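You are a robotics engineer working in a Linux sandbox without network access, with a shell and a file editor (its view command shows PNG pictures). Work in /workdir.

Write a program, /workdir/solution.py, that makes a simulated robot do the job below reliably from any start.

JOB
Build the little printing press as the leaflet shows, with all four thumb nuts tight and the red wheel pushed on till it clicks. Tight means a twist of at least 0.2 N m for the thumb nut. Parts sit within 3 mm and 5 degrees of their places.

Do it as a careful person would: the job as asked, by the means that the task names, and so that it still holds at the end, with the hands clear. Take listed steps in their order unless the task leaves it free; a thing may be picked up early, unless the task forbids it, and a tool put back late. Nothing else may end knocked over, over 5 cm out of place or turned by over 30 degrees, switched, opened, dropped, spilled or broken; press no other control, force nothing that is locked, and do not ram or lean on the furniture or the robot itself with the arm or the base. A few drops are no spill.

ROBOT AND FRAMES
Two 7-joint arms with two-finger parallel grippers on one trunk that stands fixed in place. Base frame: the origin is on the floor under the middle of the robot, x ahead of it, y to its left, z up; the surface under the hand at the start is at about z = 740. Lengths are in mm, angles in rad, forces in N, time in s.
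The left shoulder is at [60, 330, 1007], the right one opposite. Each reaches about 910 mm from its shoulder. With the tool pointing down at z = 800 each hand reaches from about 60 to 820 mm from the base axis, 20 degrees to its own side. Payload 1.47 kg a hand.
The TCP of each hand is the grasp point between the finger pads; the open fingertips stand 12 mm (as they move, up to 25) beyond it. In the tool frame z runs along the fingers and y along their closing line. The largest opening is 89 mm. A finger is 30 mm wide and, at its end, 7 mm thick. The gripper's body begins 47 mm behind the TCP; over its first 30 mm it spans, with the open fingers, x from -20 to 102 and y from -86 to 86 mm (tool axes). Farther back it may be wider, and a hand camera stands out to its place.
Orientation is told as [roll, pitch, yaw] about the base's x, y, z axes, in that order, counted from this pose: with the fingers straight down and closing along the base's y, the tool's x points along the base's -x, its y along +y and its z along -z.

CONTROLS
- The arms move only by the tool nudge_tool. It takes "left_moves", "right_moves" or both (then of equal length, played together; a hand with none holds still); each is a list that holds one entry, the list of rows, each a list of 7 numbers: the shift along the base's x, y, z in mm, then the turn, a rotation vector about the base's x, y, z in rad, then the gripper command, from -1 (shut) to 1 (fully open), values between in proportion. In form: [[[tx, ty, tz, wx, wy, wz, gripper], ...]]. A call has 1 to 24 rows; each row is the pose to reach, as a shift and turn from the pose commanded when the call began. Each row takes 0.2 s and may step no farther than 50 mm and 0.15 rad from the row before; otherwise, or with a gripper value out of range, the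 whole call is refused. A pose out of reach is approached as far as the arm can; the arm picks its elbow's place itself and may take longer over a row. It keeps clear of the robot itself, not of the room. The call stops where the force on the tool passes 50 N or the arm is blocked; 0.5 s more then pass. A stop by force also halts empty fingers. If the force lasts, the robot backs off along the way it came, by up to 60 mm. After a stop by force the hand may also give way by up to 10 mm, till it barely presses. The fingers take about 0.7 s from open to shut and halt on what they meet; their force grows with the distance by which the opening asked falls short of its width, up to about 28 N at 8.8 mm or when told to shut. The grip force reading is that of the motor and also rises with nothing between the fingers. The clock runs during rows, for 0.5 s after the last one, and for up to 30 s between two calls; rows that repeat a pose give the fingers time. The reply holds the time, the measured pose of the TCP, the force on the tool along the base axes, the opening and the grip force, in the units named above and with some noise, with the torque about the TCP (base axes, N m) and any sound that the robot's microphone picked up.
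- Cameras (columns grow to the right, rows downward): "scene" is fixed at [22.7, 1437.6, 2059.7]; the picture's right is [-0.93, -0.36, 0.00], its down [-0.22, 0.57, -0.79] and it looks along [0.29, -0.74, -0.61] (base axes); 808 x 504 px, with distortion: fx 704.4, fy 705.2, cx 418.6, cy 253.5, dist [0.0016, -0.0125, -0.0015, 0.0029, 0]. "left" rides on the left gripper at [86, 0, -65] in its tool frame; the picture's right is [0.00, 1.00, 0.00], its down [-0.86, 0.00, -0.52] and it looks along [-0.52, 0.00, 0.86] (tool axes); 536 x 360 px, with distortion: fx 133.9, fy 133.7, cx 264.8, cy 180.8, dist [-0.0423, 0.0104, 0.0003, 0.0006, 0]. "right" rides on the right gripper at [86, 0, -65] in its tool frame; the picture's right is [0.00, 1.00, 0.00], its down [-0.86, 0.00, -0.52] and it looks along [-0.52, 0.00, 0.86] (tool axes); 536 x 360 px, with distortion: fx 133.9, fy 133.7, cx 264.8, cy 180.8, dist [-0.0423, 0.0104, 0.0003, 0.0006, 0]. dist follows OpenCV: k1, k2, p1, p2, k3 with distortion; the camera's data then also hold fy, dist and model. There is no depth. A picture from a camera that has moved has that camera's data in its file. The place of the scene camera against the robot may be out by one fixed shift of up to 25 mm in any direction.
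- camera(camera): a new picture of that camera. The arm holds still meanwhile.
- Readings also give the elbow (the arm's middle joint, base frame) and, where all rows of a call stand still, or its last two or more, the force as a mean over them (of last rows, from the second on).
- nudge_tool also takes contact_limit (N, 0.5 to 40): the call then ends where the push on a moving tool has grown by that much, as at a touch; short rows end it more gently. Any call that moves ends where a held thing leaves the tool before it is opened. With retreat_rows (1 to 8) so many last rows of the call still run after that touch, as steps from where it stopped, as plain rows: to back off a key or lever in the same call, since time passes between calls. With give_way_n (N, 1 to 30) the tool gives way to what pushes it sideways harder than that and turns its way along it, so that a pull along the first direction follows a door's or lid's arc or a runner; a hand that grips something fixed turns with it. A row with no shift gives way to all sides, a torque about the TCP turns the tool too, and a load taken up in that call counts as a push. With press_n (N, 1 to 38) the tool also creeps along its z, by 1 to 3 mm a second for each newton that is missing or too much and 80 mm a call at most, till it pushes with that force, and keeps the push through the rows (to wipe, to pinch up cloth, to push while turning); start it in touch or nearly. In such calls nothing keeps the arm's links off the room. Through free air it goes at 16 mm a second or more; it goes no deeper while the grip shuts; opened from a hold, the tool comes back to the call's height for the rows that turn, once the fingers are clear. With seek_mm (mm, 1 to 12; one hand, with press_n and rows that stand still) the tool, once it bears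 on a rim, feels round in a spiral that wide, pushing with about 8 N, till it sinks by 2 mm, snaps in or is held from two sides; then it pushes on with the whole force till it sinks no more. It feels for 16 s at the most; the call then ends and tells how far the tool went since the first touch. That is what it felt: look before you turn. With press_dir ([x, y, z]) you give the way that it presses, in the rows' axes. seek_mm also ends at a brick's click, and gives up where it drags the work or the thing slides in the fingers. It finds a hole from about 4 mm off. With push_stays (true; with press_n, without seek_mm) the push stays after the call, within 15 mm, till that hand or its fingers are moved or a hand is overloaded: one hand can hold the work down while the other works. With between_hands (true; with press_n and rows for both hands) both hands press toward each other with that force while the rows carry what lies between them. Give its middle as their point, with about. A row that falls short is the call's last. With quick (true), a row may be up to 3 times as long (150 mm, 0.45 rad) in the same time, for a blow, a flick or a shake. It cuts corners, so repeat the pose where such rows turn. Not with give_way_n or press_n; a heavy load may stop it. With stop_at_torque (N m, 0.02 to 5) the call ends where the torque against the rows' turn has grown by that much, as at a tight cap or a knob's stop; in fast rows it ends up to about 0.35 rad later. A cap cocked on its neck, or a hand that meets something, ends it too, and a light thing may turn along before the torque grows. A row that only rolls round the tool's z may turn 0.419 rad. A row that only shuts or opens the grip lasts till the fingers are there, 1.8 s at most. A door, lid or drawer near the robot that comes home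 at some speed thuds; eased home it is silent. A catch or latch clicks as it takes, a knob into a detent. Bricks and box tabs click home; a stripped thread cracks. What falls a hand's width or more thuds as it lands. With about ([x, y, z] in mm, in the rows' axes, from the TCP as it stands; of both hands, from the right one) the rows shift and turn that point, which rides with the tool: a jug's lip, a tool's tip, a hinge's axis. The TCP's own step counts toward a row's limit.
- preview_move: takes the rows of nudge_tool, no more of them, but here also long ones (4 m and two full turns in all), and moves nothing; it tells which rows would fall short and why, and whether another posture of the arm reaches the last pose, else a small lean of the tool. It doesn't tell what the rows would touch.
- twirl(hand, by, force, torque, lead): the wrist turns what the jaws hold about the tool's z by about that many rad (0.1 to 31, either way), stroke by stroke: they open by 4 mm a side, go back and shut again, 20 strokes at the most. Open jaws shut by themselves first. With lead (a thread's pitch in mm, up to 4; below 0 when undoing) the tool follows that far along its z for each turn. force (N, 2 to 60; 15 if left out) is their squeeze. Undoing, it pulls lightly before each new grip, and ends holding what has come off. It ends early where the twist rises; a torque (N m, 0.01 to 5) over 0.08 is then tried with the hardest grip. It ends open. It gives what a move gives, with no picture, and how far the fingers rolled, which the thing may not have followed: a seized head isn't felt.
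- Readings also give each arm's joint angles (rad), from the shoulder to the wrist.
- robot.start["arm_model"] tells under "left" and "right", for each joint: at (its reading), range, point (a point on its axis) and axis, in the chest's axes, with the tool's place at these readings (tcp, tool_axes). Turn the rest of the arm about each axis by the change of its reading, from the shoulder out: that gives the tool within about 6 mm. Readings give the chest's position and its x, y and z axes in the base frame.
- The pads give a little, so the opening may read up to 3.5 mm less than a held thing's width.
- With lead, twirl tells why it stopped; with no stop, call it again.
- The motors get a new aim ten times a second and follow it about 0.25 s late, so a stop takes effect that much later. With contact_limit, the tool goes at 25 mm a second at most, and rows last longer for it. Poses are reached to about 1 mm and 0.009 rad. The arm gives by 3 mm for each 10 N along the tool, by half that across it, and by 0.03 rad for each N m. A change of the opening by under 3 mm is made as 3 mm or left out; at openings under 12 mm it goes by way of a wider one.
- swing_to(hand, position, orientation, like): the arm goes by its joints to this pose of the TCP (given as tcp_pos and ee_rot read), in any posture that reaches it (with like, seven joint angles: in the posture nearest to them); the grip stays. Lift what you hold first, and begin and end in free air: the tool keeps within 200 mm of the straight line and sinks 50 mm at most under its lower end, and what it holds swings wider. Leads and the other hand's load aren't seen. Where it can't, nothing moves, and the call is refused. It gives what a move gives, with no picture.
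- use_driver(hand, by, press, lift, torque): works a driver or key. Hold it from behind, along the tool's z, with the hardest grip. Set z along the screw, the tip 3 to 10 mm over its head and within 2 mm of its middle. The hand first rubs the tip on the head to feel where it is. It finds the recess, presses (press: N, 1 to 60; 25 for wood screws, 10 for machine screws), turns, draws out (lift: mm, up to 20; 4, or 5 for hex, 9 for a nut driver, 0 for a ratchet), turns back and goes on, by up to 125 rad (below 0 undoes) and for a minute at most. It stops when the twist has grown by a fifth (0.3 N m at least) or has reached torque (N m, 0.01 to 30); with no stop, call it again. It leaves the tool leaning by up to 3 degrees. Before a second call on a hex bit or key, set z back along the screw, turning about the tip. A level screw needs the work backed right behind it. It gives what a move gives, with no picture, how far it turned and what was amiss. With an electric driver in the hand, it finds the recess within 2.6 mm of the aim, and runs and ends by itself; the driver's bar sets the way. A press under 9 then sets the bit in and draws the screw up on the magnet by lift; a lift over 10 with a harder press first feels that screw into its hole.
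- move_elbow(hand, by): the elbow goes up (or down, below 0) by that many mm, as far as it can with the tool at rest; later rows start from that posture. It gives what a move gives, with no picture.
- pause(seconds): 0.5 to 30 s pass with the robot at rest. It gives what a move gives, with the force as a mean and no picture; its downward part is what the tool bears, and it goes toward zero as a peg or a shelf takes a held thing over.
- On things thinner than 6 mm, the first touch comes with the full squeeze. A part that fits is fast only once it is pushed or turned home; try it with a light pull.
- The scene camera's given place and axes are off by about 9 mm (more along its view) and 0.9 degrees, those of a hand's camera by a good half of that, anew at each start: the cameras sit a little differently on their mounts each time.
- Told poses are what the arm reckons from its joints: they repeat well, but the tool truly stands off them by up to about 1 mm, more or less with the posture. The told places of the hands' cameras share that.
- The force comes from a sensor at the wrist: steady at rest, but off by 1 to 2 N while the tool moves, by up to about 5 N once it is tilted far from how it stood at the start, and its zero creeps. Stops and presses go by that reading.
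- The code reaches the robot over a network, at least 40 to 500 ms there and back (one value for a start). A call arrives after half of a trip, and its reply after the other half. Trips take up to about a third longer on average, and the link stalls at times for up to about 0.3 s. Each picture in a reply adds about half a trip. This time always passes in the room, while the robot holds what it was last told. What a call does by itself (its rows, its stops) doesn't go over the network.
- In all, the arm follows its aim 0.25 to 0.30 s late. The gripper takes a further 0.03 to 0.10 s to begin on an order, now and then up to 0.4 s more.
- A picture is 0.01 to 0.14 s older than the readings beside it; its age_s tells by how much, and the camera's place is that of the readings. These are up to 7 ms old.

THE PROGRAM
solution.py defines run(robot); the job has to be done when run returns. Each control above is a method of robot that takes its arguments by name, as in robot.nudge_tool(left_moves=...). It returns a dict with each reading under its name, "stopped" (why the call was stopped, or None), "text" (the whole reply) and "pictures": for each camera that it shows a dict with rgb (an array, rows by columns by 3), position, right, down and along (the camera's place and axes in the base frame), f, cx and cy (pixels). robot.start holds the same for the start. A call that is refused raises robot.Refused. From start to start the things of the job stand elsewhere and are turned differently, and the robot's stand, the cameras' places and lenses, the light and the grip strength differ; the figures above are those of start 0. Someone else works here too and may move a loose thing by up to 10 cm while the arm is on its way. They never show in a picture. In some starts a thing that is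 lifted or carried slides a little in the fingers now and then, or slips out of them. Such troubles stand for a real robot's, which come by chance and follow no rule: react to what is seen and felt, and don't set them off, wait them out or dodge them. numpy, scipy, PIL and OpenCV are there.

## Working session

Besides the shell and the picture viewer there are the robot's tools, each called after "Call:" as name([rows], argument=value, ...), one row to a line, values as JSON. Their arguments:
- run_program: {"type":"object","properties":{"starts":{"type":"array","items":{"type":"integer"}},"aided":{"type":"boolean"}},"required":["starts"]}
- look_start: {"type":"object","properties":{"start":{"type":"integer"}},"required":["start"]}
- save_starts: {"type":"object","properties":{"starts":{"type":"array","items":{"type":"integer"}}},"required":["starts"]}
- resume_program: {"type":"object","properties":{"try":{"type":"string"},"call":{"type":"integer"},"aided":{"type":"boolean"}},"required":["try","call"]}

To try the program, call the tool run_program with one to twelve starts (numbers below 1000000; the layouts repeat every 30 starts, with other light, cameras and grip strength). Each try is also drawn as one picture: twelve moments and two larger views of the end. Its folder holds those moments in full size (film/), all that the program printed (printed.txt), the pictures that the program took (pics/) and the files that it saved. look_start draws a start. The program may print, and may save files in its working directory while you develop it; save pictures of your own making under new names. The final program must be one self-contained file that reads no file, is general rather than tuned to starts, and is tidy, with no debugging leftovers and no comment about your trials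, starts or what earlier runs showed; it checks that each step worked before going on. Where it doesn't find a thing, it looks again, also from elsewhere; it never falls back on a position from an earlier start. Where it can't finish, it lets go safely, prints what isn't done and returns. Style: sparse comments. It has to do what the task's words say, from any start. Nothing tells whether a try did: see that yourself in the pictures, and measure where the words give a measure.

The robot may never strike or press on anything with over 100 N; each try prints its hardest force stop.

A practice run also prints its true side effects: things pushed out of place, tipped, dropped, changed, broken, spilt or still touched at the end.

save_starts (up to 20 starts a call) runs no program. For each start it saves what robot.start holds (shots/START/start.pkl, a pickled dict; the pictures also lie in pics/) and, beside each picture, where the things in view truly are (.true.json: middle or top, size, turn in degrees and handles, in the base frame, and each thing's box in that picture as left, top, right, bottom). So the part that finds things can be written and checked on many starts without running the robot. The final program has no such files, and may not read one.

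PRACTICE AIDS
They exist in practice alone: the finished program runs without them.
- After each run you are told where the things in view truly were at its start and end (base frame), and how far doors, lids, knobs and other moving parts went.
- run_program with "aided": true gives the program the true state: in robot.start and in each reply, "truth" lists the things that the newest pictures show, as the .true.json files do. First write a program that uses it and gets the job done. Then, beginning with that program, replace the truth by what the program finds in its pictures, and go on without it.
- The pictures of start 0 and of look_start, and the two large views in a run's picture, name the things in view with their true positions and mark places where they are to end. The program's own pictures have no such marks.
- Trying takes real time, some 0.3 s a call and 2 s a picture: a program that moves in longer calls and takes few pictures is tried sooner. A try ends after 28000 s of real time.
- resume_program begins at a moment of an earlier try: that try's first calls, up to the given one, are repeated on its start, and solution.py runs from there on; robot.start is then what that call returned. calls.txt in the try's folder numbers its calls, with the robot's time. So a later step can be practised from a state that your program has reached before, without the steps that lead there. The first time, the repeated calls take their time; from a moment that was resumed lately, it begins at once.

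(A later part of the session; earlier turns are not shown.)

Call:
run_program(starts=[1182,1183,1184,1185,1186,1187,1188,1189,1190,1191,1192,1193])

```text
start 1182: the program ran to its end; ended at 1775 s after 600 calls; force stops 0; side effects: none; picture: runs/058_start1182/film.png
truly, at the start (base frame, mm): bronze bearing middle [590.0, 3.0, 750.0], turned -97.0 degrees; white bearing middle [679.0, -272.0, 753.0], turned -133.0 degrees; black bridge middle [539.0, -347.0, 753.0], turned 179.0 degrees; bronze bearing middle [622.0, -251.0, 750.0], turned -90.0 degrees; white bearing middle [508.0, -283.0, 753.0], turned 104.0 degrees; black bridge middle [656.0, -442.0, 753.0], turned -78.0 degrees; drive roller middle [735.0, 116.0, 766.0], turned -57.0 degrees; dark top roller middle [705.0, 186.0, 768.0], turned -57.0 degrees; orange guide roller middle [668.0, 243.0, 757.0], turned -57.0 degrees; orange guide roller middle [641.0, 284.0, 757.0], turned -57.0 degrees; brown press bed middle [809.0, -398.0, 767.0], turned -90.0 degrees; thumb nut middle [577.0, -118.0, 747.0], turned -11.0 degrees; thumb nut middle [524.0, -141.0, 747.0], turned 65.0 degrees; thumb nut middle [519.0, 12.0, 747.0], turned 133.0 degrees; thumb nut middle [458.0, 97.0, 747.0], turned 99.0 degrees; red hand wheel middle [875.0, 125.0, 798.0], turned -111.0 degrees
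truly, at the end (base frame, mm): bronze bearing middle [640.0, -100.0, 801.0], turned -90.0 degrees; white bearing middle [640.0, -100.0, 853.0], turned 90.0 degrees; black bridge middle [761.0, -99.0, 881.0], turned 90.0 degrees; black bridge middle [639.0, -99.0, 881.0], turned -90.0 degrees; drive roller middle [687.0, -100.0, 804.0], turned -90.0 degrees; dark top roller middle [701.0, -99.0, 848.0], turned -90.0 degrees; orange guide roller middle [701.0, -20.0, 813.0], turned 90.0 degrees; orange guide roller middle [700.0, -180.0, 813.0], turned 90.0 degrees; brown press bed middle [700.0, -99.0, 833.0], turned -90.0 degrees; thumb nut middle [760.0, -58.0, 883.0], turned -12.0 degrees; thumb nut middle [640.0, -142.0, 883.0], turned -166.0 degrees; thumb nut middle [760.0, -142.0, 883.0], turned 15.0 degrees; thumb nut middle [640.0, -58.0, 883.0], turned -120.0 degrees; red hand wheel middle [611.0, -100.0, 804.0], turned -90.0 degrees

start 1183: the program ran to its end; ended at 1695 s after 573 calls; force stops 0; side effects: none; picture: runs/058_start1183/film.png
truly, at the start (base frame, mm): bronze bearing middle [551.0, -233.0, 750.0], turned 56.0 degrees; white bearing middle [433.0, -68.0, 753.0], turned 99.0 degrees; black bridge middle [505.0, -34.0, 753.0], turned 72.0 degrees; bronze bearing middle [681.0, -370.0, 750.0], turned -64.0 degrees; white bearing middle [530.0, -147.0, 753.0], turned -149.0 degrees; black bridge middle [462.0, -353.0, 753.0], turned 165.0 degrees; drive roller middle [656.0, 220.0, 766.0], turned -76.0 degrees; dark top roller middle [651.0, 296.0, 768.0], turned -76.0 degrees; orange guide roller middle [635.0, 361.0, 757.0], turned -76.0 degrees; orange guide roller middle [622.0, 410.0, 757.0], turned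 -76.0 degrees; brown press bed middle [718.0, -211.0, 764.0], turned 174.0 degrees; thumb nut middle [399.0, 261.0, 747.0], turned 175.0 degrees; thumb nut middle [441.0, 39.0, 747.0], turned 145.0 degrees; thumb nut middle [415.0, 322.0, 747.0], turned 109.0 degrees; thumb nut middle [510.0, 147.0, 747.0], turned 46.0 degrees; red hand wheel middle [826.0, 228.0, 798.0], turned -72.0 degrees
truly, at the end (base frame, mm): white bearing middle [710.0, 0.0, 853.0], turned -90.0 degrees; black bridge middle [590.0, 1.0, 881.0], turned 90.0 degrees; bronze bearing middle [590.0, 0.0, 801.0], turned -90.0 degrees; white bearing middle [590.0, 0.0, 853.0], turned 90.0 degrees; black bridge middle [709.0, -1.0, 881.0], turned -90.0 degrees; drive roller middle [637.0, 0.0, 804.0], turned -90.0 degrees; dark top roller middle [651.0, 0.0, 848.0], turned 90.0 degrees; orange guide roller middle [651.0, -80.0, 813.0], turned -90.0 degrees; orange guide roller middle [650.0, 80.0, 813.0], turned -90.0 degrees; brown press bed middle [651.0, -1.0, 833.0], turned -90.0 degrees; thumb nut middle [590.0, 42.0, 883.0], turned -14.0 degrees; thumb nut middle [710.0, -42.0, 883.0], turned 158.0 degrees; thumb nut middle [710.0, 42.0, 883.0], turned 106.0 degrees; thumb nut middle [590.0, -42.0, 883.0], turned -137.0 degrees; red hand wheel middle [561.0, 0.0, 804.0], turned -90.0 degrees; roller rest middle [647.0, 311.0, 748.0], turned -76.0 degrees

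start 1184: the program ran to its end; ended at 1714 s after 611 calls; force stops 0; side effects: none; picture: runs/058_start1184/film.png
truly, at the start (base frame, mm): bronze bearing middle [517.0, -240.0, 750.0], turned -76.0 degrees; white bearing middle [761.0, -333.0, 753.0], turned -104.0 degrees; black bridge middle [805.0, -97.0, 753.0], turned 76.0 degrees; bronze bearing middle [530.0, 123.0, 750.0], turned -94.0 degrees; white bearing middle [488.0, -133.0, 753.0], turned 98.0 degrees; black bridge middle [357.0, -205.0, 753.0], turned 174.0 degrees; drive roller middle [677.0, 177.0, 766.0], turned -89.0 degrees; dark top roller middle [689.0, 253.0, 768.0], turned -89.0 degrees; orange guide roller middle [688.0, 320.0, 757.0], turned -89.0 degrees; orange guide roller middle [687.0, 370.0, 757.0], turned -89.0 degrees; brown press bed middle [646.0, -258.0, 767.0], turned -78.0 degrees; thumb nut middle [455.0, 104.0, 747.0], turned -92.0 degrees; thumb nut middle [375.0, 39.0, 747.0], turned 15.0 degrees; thumb nut middle [448.0, 303.0, 747.0], turned -16.0 degrees; red hand wheel middle [820.0, 193.0, 798.0], turned -85.0 degrees
truly, at the end (base frame, mm): bronze bearing middle [590.0, 1.0, 801.0], turned -90.0 degrees; white bearing middle [590.0, 0.0, 853.0], turned -90.0 degrees; black bridge middle [590.0, 1.0, 881.0], turned 90.0 degrees; black bridge middle [710.0, -1.0, 881.0], turned 91.0 degrees; drive roller middle [637.0, 1.0, 804.0], turned -90.0 degrees; dark top roller middle [650.0, 1.0, 848.0], turned 90.0 degrees; orange guide roller middle [650.0, -80.0, 813.0], turned -90.0 degrees; orange guide roller middle [651.0, 80.0, 813.0], turned -90.0 degrees; brown press bed middle [650.0, 1.0, 833.0], turned -90.0 degrees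; thumb nut middle [710.0, -42.0, 883.0], turned 112.0 degrees; thumb nut middle [710.0, 42.0, 883.0], turned 138.0 degrees; thumb nut middle [590.0, -42.0, 883.0], turned -172.0 degrees; thumb nut middle [590.0, 42.0, 883.0], turned 177.0 degrees; red hand wheel middle [561.0, 1.0, 804.0], turned -90.0 degrees

start 1185: the program ran to its end; ended at 1602 s after 578 calls; force stops 0; side effects: none; picture: runs/058_start1185/film.png
truly, at the start (base frame, mm): bronze bearing middle [537.0, -96.0, 750.0], turned 177.0 degrees; white bearing middle [467.0, -475.0, 753.0], turned 84.0 degrees; black bridge middle [538.0, -273.0, 753.0], turned 135.0 degrees; bronze bearing middle [423.0, -89.0, 750.0], turned -12.0 degrees; white bearing middle [661.0, -498.0, 753.0], turned -62.0 degrees; black bridge middle [385.0, -462.0, 753.0], turned 58.0 degrees; drive roller middle [660.0, 147.0, 766.0], turned -60.0 degrees; dark top roller middle [635.0, 219.0, 768.0], turned -60.0 degrees; orange guide roller middle [601.0, 277.0, 757.0], turned -60.0 degrees; orange guide roller middle [575.0, 320.0, 757.0], turned -60.0 degrees; brown press bed middle [752.0, -416.0, 767.0], turned -91.0 degrees; thumb nut middle [482.0, -55.0, 747.0], turned 82.0 degrees; thumb nut middle [482.0, -140.0, 747.0], turned -24.0 degrees; thumb nut middle [426.0, -24.0, 747.0], turned 28.0 degrees; thumb nut middle [890.0, 143.0, 747.0], turned 154.0 degrees; red hand wheel middle [814.0, 100.0, 798.0], turned -76.0 degrees
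truly, at the end (base frame, mm): bronze bearing middle [590.0, -100.0, 801.0], turned -90.0 degrees; white bearing middle [590.0, -100.0, 853.0], turned 90.0 degrees; black bridge middle [590.0, -99.0, 881.0], turned 90.0 degrees; white bearing middle [710.0, -100.0, 853.0], turned -90.0 degrees; black bridge middle [711.0, -100.0, 881.0], turned -90.0 degrees; drive roller middle [637.0, -100.0, 804.0], turned -90.0 degrees; dark top roller middle [651.0, -100.0, 848.0], turned 90.0 degrees; orange guide roller middle [650.0, -180.0, 813.0], turned -90.0 degrees; orange guide roller middle [650.0, -20.0, 813.0], turned -90.0 degrees; brown press bed middle [651.0, -100.0, 833.0], turned -90.0 degrees; thumb nut middle [710.0, -142.0, 883.0], turned -166.0 degrees; thumb nut middle [590.0, -58.0, 883.0], turned 168.0 degrees; thumb nut middle [710.0, -58.0, 883.0], turned -91.0 degrees; thumb nut middle [590.0, -142.0, 883.0], turned 174.0 degrees; red hand wheel middle [561.0, -100.0, 804.0], turned -90.0 degrees

start 1186: the program ran to its end; ended at 1912 s after 667 calls; force stops 0; side effects: none; picture: runs/058_start1186/film.png
truly, at the start (base frame, mm): bronze bearing middle [623.0, -98.0, 750.0], turned 58.0 degrees; white bearing middle [483.0, -164.0, 753.0], turned -9.0 degrees; black bridge middle [480.0, -31.0, 753.0], turned -164.0 degrees; bronze bearing middle [489.0, -224.0, 750.0], turned 157.0 degrees; white bearing middle [595.0, -191.0, 753.0], turned -112.0 degrees; black bridge middle [560.0, -378.0, 753.0], turned 68.0 degrees; drive roller middle [654.0, 286.0, 766.0], turned -73.0 degrees; dark top roller middle [646.0, 362.0, 768.0], turned -73.0 degrees; orange guide roller middle [626.0, 426.0, 757.0], turned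 -73.0 degrees; orange guide roller middle [612.0, 474.0, 757.0], turned -73.0 degrees; brown press bed middle [736.0, -225.0, 763.0], turned -77.0 degrees; thumb nut middle [508.0, 106.0, 747.0], turned -112.0 degrees; thumb nut middle [791.0, 119.0, 747.0], turned 158.0 degrees; thumb nut middle [760.0, 504.0, 747.0], turned 115.0 degrees; thumb nut middle [511.0, 412.0, 747.0], turned 61.0 degrees; red hand wheel middle [794.0, 252.0, 798.0], turned -110.0 degrees
truly, at the end (base frame, mm): bronze bearing middle [590.0, 100.0, 801.0], turned 90.0 degrees; white bearing middle [710.0, 100.0, 853.0], turned -90.0 degrees; black bridge middle [710.0, 100.0, 881.0], turned 90.0 degrees; white bearing middle [590.0, 100.0, 853.0], turned 90.0 degrees; black bridge middle [590.0, 101.0, 881.0], turned 90.0 degrees; drive roller middle [637.0, 99.0, 804.0], turned -90.0 degrees; dark top roller middle [650.0, 100.0, 848.0], turned -90.0 degrees; orange guide roller middle [651.0, 20.0, 813.0], turned 90.0 degrees; orange guide roller middle [650.0, 180.0, 813.0], turned -90.0 degrees; brown press bed middle [650.0, 100.0, 833.0], turned 89.0 degrees; thumb nut middle [590.0, 58.0, 883.0], turned -56.0 degrees; thumb nut middle [710.0, 142.0, 883.0], turned -34.0 degrees; thumb nut middle [710.0, 58.0, 883.0], turned 79.0 degrees; thumb nut middle [590.0, 142.0, 883.0], turned -92.0 degrees; red hand wheel middle [561.0, 100.0, 804.0], turned -90.0 degrees; roller rest middle [641.0, 377.0, 748.0], turned -73.0 degrees

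start 1187: the program ran to its end; ended at 1554 s after 563 calls; force stops 0; side effects: none; picture: runs/058_start1187/film.png
truly, at the start (base frame, mm): bronze bearing middle [538.0, 13.0, 750.0], turned 6.0 degrees; white bearing middle [503.0, -129.0, 753.0], turned -127.0 degrees; black bridge middle [412.0, 35.0, 753.0], turned -70.0 degrees; bronze bearing middle [384.0, -210.0, 750.0], turned -106.0 degrees; white bearing middle [456.0, -321.0, 753.0], turned -132.0 degrees; black bridge middle [545.0, -269.0, 753.0], turned 143.0 degrees; drive roller middle [633.0, 169.0, 766.0], turned -101.0 degrees; dark top roller middle [661.0, 241.0, 768.0], turned -101.0 degrees; orange guide roller middle [673.0, 306.0, 757.0], turned -101.0 degrees; orange guide roller middle [682.0, 356.0, 757.0], turned -101.0 degrees; brown press bed middle [818.0, -407.0, 760.0], turned 6.0 degrees; thumb nut middle [488.0, 403.0, 747.0], turned 179.0 degrees; thumb nut middle [469.0, 289.0, 747.0], turned -24.0 degrees; thumb nut middle [428.0, -118.0, 747.0], turned -30.0 degrees; thumb nut middle [501.0, 126.0, 747.0], turned 10.0 degrees; red hand wheel middle [794.0, 137.0, 798.0], turned -65.0 degrees
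truly, at the end (base frame, mm): bronze bearing middle [590.0, -50.0, 801.0], turned 90.0 degrees; white bearing middle [590.0, -50.0, 853.0], turned 90.0 degrees; black bridge middle [590.0, -49.0, 881.0], turned -90.0 degrees; white bearing middle [710.0, -50.0, 853.0], turned 90.0 degrees; black bridge middle [710.0, -50.0, 881.0], turned 90.0 degrees; drive roller middle [637.0, -50.0, 804.0], turned -90.0 degrees; dark top roller middle [651.0, -50.0, 848.0], turned 90.0 degrees; orange guide roller middle [650.0, 30.0, 813.0], turned 90.0 degrees; orange guide roller middle [651.0, -130.0, 813.0], turned 90.0 degrees; brown press bed middle [650.0, -50.0, 833.0], turned 90.0 degrees; thumb nut middle [590.0, -92.0, 883.0], turned -12.0 degrees; thumb nut middle [590.0, -8.0, 883.0], turned 165.0 degrees; thumb nut middle [710.0, -8.0, 883.0], turned 105.0 degrees; thumb nut middle [710.0, -92.0, 883.0], turned 69.0 degrees; red hand wheel middle [561.0, -50.0, 804.0], turned -90.0 degrees

start 1188: the program ran to its end; ended at 1826 s after 671 calls; force stops 0; side effects: none; picture: runs/058_start1188/film.png
truly, at the start (base frame, mm): bronze bearing middle [606.0, -217.0, 750.0], turned -6.0 degrees; white bearing middle [454.0, -167.0, 753.0], turned 45.0 degrees; black bridge middle [793.0, -92.0, 753.0], turned -34.0 degrees; bronze bearing middle [506.0, -374.0, 750.0], turned 140.0 degrees; white bearing middle [485.0, -243.0, 753.0], turned 58.0 degrees; black bridge middle [471.0, -82.0, 753.0], turned 123.0 degrees; drive roller middle [662.0, 198.0, 766.0], turned -91.0 degrees; dark top roller middle [678.0, 272.0, 768.0], turned -91.0 degrees; orange guide roller middle [679.0, 339.0, 757.0], turned -91.0 degrees; orange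 guide roller middle [680.0, 389.0, 757.0], turned -91.0 degrees; brown press bed middle [749.0, -342.0, 767.0], turned 73.0 degrees; thumb nut middle [769.0, -4.0, 747.0], turned 40.0 degrees; thumb nut middle [465.0, 96.0, 747.0], turned -120.0 degrees; thumb nut middle [504.0, 417.0, 747.0], turned -116.0 degrees; red hand wheel middle [804.0, 208.0, 798.0], turned -90.0 degrees
truly, at the end (base frame, mm): white bearing middle [590.0, 0.0, 853.0], turned 90.0 degrees; black bridge middle [709.0, -1.0, 881.0], turned -90.0 degrees; bronze bearing middle [590.0, 0.0, 801.0], turned 90.0 degrees; white bearing middle [710.0, 0.0, 853.0], turned -90.0 degrees; black bridge middle [589.0, 0.0, 881.0], turned -90.0 degrees; drive roller middle [637.0, 0.0, 804.0], turned -90.0 degrees; dark top roller middle [651.0, 0.0, 848.0], turned 90.0 degrees; orange guide roller middle [651.0, -80.0, 813.0], turned -90.0 degrees; orange guide roller middle [650.0, 80.0, 813.0], turned -90.0 degrees; brown press bed middle [651.0, -1.0, 833.0], turned 90.0 degrees; thumb nut middle [710.0, 42.0, 883.0], turned 97.0 degrees; thumb nut middle [590.0, -42.0, 883.0], turned 45.0 degrees; thumb nut middle [710.0, -42.0, 883.0], turned 24.0 degrees; thumb nut middle [590.0, 42.0, 883.0], turned 70.0 degrees; red hand wheel middle [561.0, 0.0, 804.0], turned -90.0 degrees

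start 1189: the program ran to its end; ended at 1820 s after 636 calls; force stops 0; side effects: none; picture: runs/058_start1189/film.png
truly, at the start (base frame, mm): bronze bearing middle [533.0, -229.0, 750.0], turned 31.0 degrees; white bearing middle [583.0, -160.0, 753.0], turned 17.0 degrees; black bridge middle [530.0, -64.0, 753.0], turned 81.0 degrees; bronze bearing middle [632.0, -233.0, 750.0], turned 59.0 degrees; white bearing middle [550.0, -488.0, 753.0], turned -8.0 degrees; black bridge middle [510.0, -378.0, 753.0], turned 56.0 degrees; drive roller middle [629.0, 169.0, 766.0], turned -94.0 degrees; dark top roller middle [649.0, 243.0, 768.0], turned -94.0 degrees; orange guide roller middle [654.0, 309.0, 757.0], turned -94.0 degrees; orange guide roller middle [658.0, 359.0, 757.0], turned -94.0 degrees; brown press bed middle [785.0, -346.0, 767.0], turned -88.0 degrees; thumb nut middle [495.0, 262.0, 747.0], turned 34.0 degrees; thumb nut middle [565.0, 42.0, 747.0], turned -21.0 degrees; thumb nut middle [777.0, 316.0, 747.0], turned 127.0 degrees; thumb nut middle [544.0, 289.0, 747.0], turned -20.0 degrees; red hand wheel middle [812.0, 54.0, 798.0], turned -87.0 degrees
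truly, at the end (base frame, mm): bronze bearing middle [640.0, -50.0, 801.0], turned 90.0 degrees; white bearing middle [640.0, -50.0, 853.0], turned -90.0 degrees; black bridge middle [641.0, -49.0, 881.0], turned 90.0 degrees; black bridge middle [760.0, -50.0, 881.0], turned 90.0 degrees; drive roller middle [687.0, -50.0, 804.0], turned -90.0 degrees; dark top roller middle [701.0, -50.0, 848.0], turned 90.0 degrees; orange guide roller middle [700.0, -130.0, 813.0], turned 90.0 degrees; orange guide roller middle [700.0, 30.0, 813.0], turned -90.0 degrees; brown press bed middle [700.0, -50.0, 833.0], turned -90.0 degrees; thumb nut middle [640.0, -8.0, 883.0], turned -139.0 degrees; thumb nut middle [640.0, -92.0, 883.0], turned 90.0 degrees; thumb nut middle [760.0, -8.0, 883.0], turned 135.0 degrees; thumb nut middle [760.0, -92.0, 883.0], turned -40.0 degrees; red hand wheel middle [611.0, -50.0, 804.0], turned -90.0 degrees

start 1190: the program ran to its end; ended at 3280 s after 1549 calls; force stops 1, the hardest at 66 N; side effects: none; picture: runs/058_start1190/film.png
truly, at the start (base frame, mm): bronze bearing middle [531.0, -24.0, 750.0], turned 171.0 degrees; white bearing middle [594.0, -368.0, 753.0], turned -91.0 degrees; black bridge middle [687.0, -560.0, 753.0], turned 103.0 degrees; bronze bearing middle [467.0, -221.0, 750.0], turned -16.0 degrees; white bearing middle [516.0, -169.0, 753.0], turned 87.0 degrees; black bridge middle [365.0, -340.0, 753.0], turned 117.0 degrees; drive roller middle [681.0, 106.0, 766.0], turned -92.0 degrees; dark top roller middle [697.0, 180.0, 768.0], turned -92.0 degrees; orange guide roller middle [699.0, 247.0, 757.0], turned -92.0 degrees; orange guide roller middle [701.0, 297.0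, 757.0], turned -92.0 degrees; brown press bed middle [736.0, -350.0, 767.0], turned -84.0 degrees; thumb nut middle [431.0, -6.0, 747.0], turned -131.0 degrees; thumb nut middle [539.0, 107.0, 747.0], turned -92.0 degrees; thumb nut middle [526.0, -66.0, 747.0], turned -7.0 degrees; thumb nut middle [480.0, -10.0, 747.0], turned -174.0 degrees; red hand wheel middle [817.0, 53.0, 798.0], turned -102.0 degrees
truly, at the end (base frame, mm): bronze bearing middle [590.0, -100.0, 801.0], turned -90.0 degrees; white bearing middle [710.0, -100.0, 853.0], turned 90.0 degrees; black bridge middle [687.0, -560.0, 753.0], turned 103.0 degrees; white bearing middle [370.0, 81.0, 753.0], turned 90.0 degrees; black bridge middle [365.0, -340.0, 753.0], turned 117.0 degrees; drive roller middle [636.0, -100.0, 804.0], turned -90.0 degrees; dark top roller middle [648.0, -100.0, 848.0], turned -90.0 degrees; orange guide roller middle [651.0, -179.0, 813.0], turned 90.0 degrees; orange guide roller middle [649.0, -20.0, 813.0], turned 90.0 degrees; brown press bed middle [651.0, -84.0, 833.0], turned -90.0 degrees; thumb nut middle [431.0, -6.0, 747.0], turned -131.0 degrees; thumb nut middle [539.0, 107.0, 747.0], turned -92.0 degrees; thumb nut middle [526.0, -68.0, 747.0], turned -14.0 degrees; thumb nut middle [480.0, -10.0, 747.0], turned -174.0 degrees; red hand wheel middle [817.0, 53.0, 798.0], turned -102.0 degrees
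Not finished: the white bearing does not go in.
Not done: white bearing 2, bridge 1, bridge 2, thumb nut 1, thumb nut 2, thumb nut 3, thumb nut 4, wheel 1

start 1191: the program ran to its end; ended at 1517 s after 560 calls; force stops 0; side effects: none; picture: runs/058_start1191/film.png
truly, at the start (base frame, mm): bronze bearing middle [800.0, -343.0, 750.0], turned 173.0 degrees; white bearing middle [393.0, -150.0, 753.0], turned 91.0 degrees; black bridge middle [503.0, -56.0, 753.0], turned -110.0 degrees; bronze bearing middle [509.0, -267.0, 750.0], turned 160.0 degrees; white bearing middle [515.0, -348.0, 753.0], turned 165.0 degrees; black bridge middle [572.0, -566.0, 753.0], turned 28.0 degrees; drive roller middle [670.0, 85.0, 766.0], turned -92.0 degrees; dark top roller middle [687.0, 160.0, 768.0], turned -92.0 degrees; orange guide roller middle [689.0, 227.0, 757.0], turned -92.0 degrees; orange guide roller middle [691.0, 277.0, 757.0], turned -92.0 degrees; brown press bed middle [679.0, -359.0, 767.0], turned -80.0 degrees; thumb nut middle [478.0, 205.0, 747.0], turned -120.0 degrees; thumb nut middle [510.0, -151.0, 747.0], turned 57.0 degrees; thumb nut middle [390.0, -78.0, 747.0], turned -152.0 degrees; thumb nut middle [507.0, 87.0, 747.0], turned -9.0 degrees; red hand wheel middle [816.0, 112.0, 798.0], turned -103.0 degrees
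truly, at the end (base frame, mm): bronze bearing middle [590.0, -100.0, 801.0], turned -90.0 degrees; black bridge middle [590.0, -99.0, 881.0], turned -90.0 degrees; white bearing middle [590.0, -100.0, 853.0], turned -90.0 degrees; black bridge middle [709.0, -99.0, 881.0], turned 90.0 degrees; drive roller middle [637.0, -100.0, 804.0], turned -90.0 degrees; dark top roller middle [651.0, -100.0, 848.0], turned 90.0 degrees; orange guide roller middle [650.0, -180.0, 813.0], turned -90.0 degrees; orange guide roller middle [650.0, -20.0, 813.0], turned 90.0 degrees; brown press bed middle [651.0, -100.0, 833.0], turned -90.0 degrees; thumb nut middle [590.0, -142.0, 883.0], turned -8.0 degrees; thumb nut middle [590.0, -58.0, 883.0], turned 138.0 degrees; red hand wheel middle [561.0, -100.0, 804.0], turned -90.0 degrees

start 1192: the program ran to its end; ended at 2024 s after 766 calls; force stops 0; side effects: none; picture: runs/058_start1192/film.png
truly, at the start (base frame, mm): bronze bearing middle [671.0, -408.0, 750.0], turned -121.0 degrees; white bearing middle [565.0, -324.0, 753.0], turned 21.0 degrees; black bridge middle [486.0, -130.0, 753.0], turned 35.0 degrees; bronze bearing middle [498.0, -12.0, 750.0], turned -129.0 degrees; white bearing middle [585.0, -190.0, 753.0], turned 88.0 degrees; black bridge middle [413.0, -304.0, 753.0], turned 180.0 degrees; drive roller middle [670.0, 205.0, 766.0], turned -88.0 degrees; dark top roller middle [681.0, 280.0, 768.0], turned -88.0 degrees; orange guide roller middle [679.0, 347.0, 757.0], turned -88.0 degrees; orange guide roller middle [678.0, 397.0, 757.0], turned -88.0 degrees; brown press bed middle [775.0, -177.0, 767.0], turned -99.0 degrees; thumb nut middle [557.0, 342.0, 747.0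], turned -72.0 degrees; thumb nut middle [494.0, 440.0, 747.0], turned 144.0 degrees; thumb nut middle [531.0, 71.0, 747.0], turned -5.0 degrees; thumb nut middle [383.0, 134.0, 747.0], turned 26.0 degrees; red hand wheel middle [787.0, 120.0, 798.0], turned -85.0 degrees
truly, at the end (base frame, mm): bronze bearing middle [590.0, 0.0, 801.0], turned -90.0 degrees; white bearing middle [710.0, 0.0, 853.0], turned 90.0 degrees; black bridge middle [710.0, -1.0, 881.0], turned 90.0 degrees; white bearing middle [590.0, 0.0, 853.0], turned -90.0 degrees; black bridge middle [590.0, 0.0, 881.0], turned -90.0 degrees; drive roller middle [637.0, 0.0, 804.0], turned -90.0 degrees; dark top roller middle [650.0, 0.0, 848.0], turned 90.0 degrees; orange guide roller middle [649.0, 80.0, 813.0], turned -90.0 degrees; orange guide roller middle [650.0, -80.0, 813.0], turned -90.0 degrees; brown press bed middle [650.0, 0.0, 833.0], turned -90.0 degrees; thumb nut middle [710.0, 42.0, 883.0], turned 145.0 degrees; thumb nut middle [590.0, 42.0, 883.0], turned -29.0 degrees; thumb nut middle [710.0, -42.0, 883.0], turned 61.0 degrees; thumb nut middle [590.0, -42.0, 883.0], turned -68.0 degrees; red hand wheel middle [561.0, 0.0, 804.0], turned -90.0 degrees

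start 1193: the program ran to its end; ended at 1509 s after 562 calls; force stops 0; side effects: none; picture: runs/058_start1193/film.png
truly, at the start (base frame, mm): bronze bearing middle [499.0, -341.0, 750.0], turned -32.0 degrees; white bearing middle [520.0, -205.0, 753.0], turned 120.0 degrees; black bridge middle [434.0, -80.0, 753.0], turned -161.0 degrees; bronze bearing middle [646.0, -507.0, 750.0], turned -102.0 degrees; white bearing middle [471.0, -233.0, 753.0], turned 94.0 degrees; black bridge middle [459.0, -503.0, 753.0], turned 22.0 degrees; drive roller middle [597.0, 197.0, 766.0], turned -113.0 degrees; dark top roller middle [639.0, 260.0, 768.0], turned -113.0 degrees; orange guide roller middle [666.0, 322.0, 757.0], turned -113.0 degrees; orange guide roller middle [685.0, 368.0, 757.0], turned -113.0 degrees; brown press bed middle [736.0, -316.0, 767.0], turned -75.0 degrees; thumb nut middle [788.0, 243.0, 747.0], turned -169.0 degrees; thumb nut middle [520.0, 287.0, 747.0], turned 47.0 degrees; thumb nut middle [383.0, 113.0, 747.0], turned -78.0 degrees; thumb nut middle [507.0, 21.0, 747.0], turned -23.0 degrees; red hand wheel middle [817.0, 78.0, 798.0], turned -105.0 degrees
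truly, at the end (base frame, mm): white bearing middle [590.0, -50.0, 853.0], turned 90.0 degrees; black bridge middle [710.0, -50.0, 881.0], turned -90.0 degrees; bronze bearing middle [590.0, -50.0, 801.0], turned -90.0 degrees; white bearing middle [710.0, -50.0, 853.0], turned 90.0 degrees; black bridge middle [590.0, -49.0, 881.0], turned 90.0 degrees; drive roller middle [637.0, -50.0, 804.0], turned -90.0 degrees; dark top roller middle [650.0, -50.0, 848.0], turned 90.0 degrees; orange guide roller middle [650.0, 30.0, 813.0], turned 90.0 degrees; orange guide roller middle [650.0, -130.0, 813.0], turned 90.0 degrees; brown press bed middle [650.0, -50.0, 833.0], turned -90.0 degrees; thumb nut middle [590.0, -92.0, 883.0], turned 77.0 degrees; thumb nut middle [590.0, -8.0, 883.0], turned -121.0 degrees; thumb nut middle [710.0, -92.0, 883.0], turned 37.0 degrees; thumb nut middle [710.0, -8.0, 883.0], turned -39.0 degrees; red hand wheel middle [561.0, -50.0, 804.0], turned -90.0 degrees; roller rest middle [645.0, 274.0, 748.0], turned -113.0 degrees
```

```bash
cd /workdir/runs/058_start1190; ls | head; ls pics | wc -l; cat printed.txt | tail; head -c 1500 calls.txt; echo; grep -n -i "force\|stop" calls.txt | cut -c1-200 | head -80
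```

```text
calls.txt
film
film.png
pics
printed.txt
solution.py
282
Not finished: the white bearing does not go in.
Not done: white bearing 2, bridge 1, bridge 2, thumb nut 1, thumb nut 2, thumb nut 3, thumb nut 4, wheel 1
1 3.0 s swing_to
2 6.1 s swing_to
3 9.1 s nudge_tool
4 9.4 s camera
5 12.3 s nudge_tool
6 12.7 s camera
7 15.8 s nudge_tool
8 16.1 s camera
9 20.5 s nudge_tool
10 20.8 s camera
11 23.5 s nudge_tool
12 23.8 s camera
13 26.4 s nudge_tool
14 26.7 s camera
15 29.4 s nudge_tool
16 33.5 s swing_to
17 34.5 s nudge_tool
18 37.4 s nudge_tool
19 37.6 s camera
20 40.8 s nudge_tool
21 41.1 s camera
22 44.2 s nudge_tool
23 44.5 s camera
24 48.9 s nudge_tool
25 49.2 s camera
26 51.9 s nudge_tool
27 52.2 s camera
28 70.2 s nudge_tool
29 75.4 s nudge_tool
30 77.2 s nudge_tool
31 77.5 s camera
32 83.1 s nudge_tool
33 84.5 s nudge_tool
34 86.7 s nudge_tool
35 92.0 s nudge_tool
36 94.0 s nudge_tool
37 94.3 s camera
38 95.8 s nudge_tool
39 97.2 s nudge_tool
40 99.1 s nudge_tool
41 103.8 s nudge_tool
42 109.5 s nudge_tool
43 111.1 s nudge_tool
44 112.3 s nudge_tool
45 115.3 s nudge_tool
46 115.6 s camera
47 117.2 s nudge_tool
48 120.7 s nudge_tool
49 121.0 s camera
50 123.1 s nudge_tool
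51 126.1 s nudge_tool
52 126.5 s camera
53 132.2 s nudge_tool
54 133.5 s nudge_tool
55 135.7 s nudge_tool
56 141.5 s nudge_tool
57 147.3 s nudge_tool
58 149.5 s nudge_tool
59 151.3 s nudge_tool
60 151.6 s camera
61 153.1 s nudge_tool
62 154.5 s nudge_tool
63 159.6 s nudge_tool
64 160.8 s nudge_tool
65 163.8 s nudge_tool
66 164.1 s camera
67 165.6 s nudge_tool
68 170.5 s nudge_tool
69 174.2 s nudge_tool
70 174.5 s camera
71 178.6 s nudge_tool
72 180.0 s nudge_tool
73 183.9 s nudge_tool
74 184.2 s camera
75 189.8 s 
```

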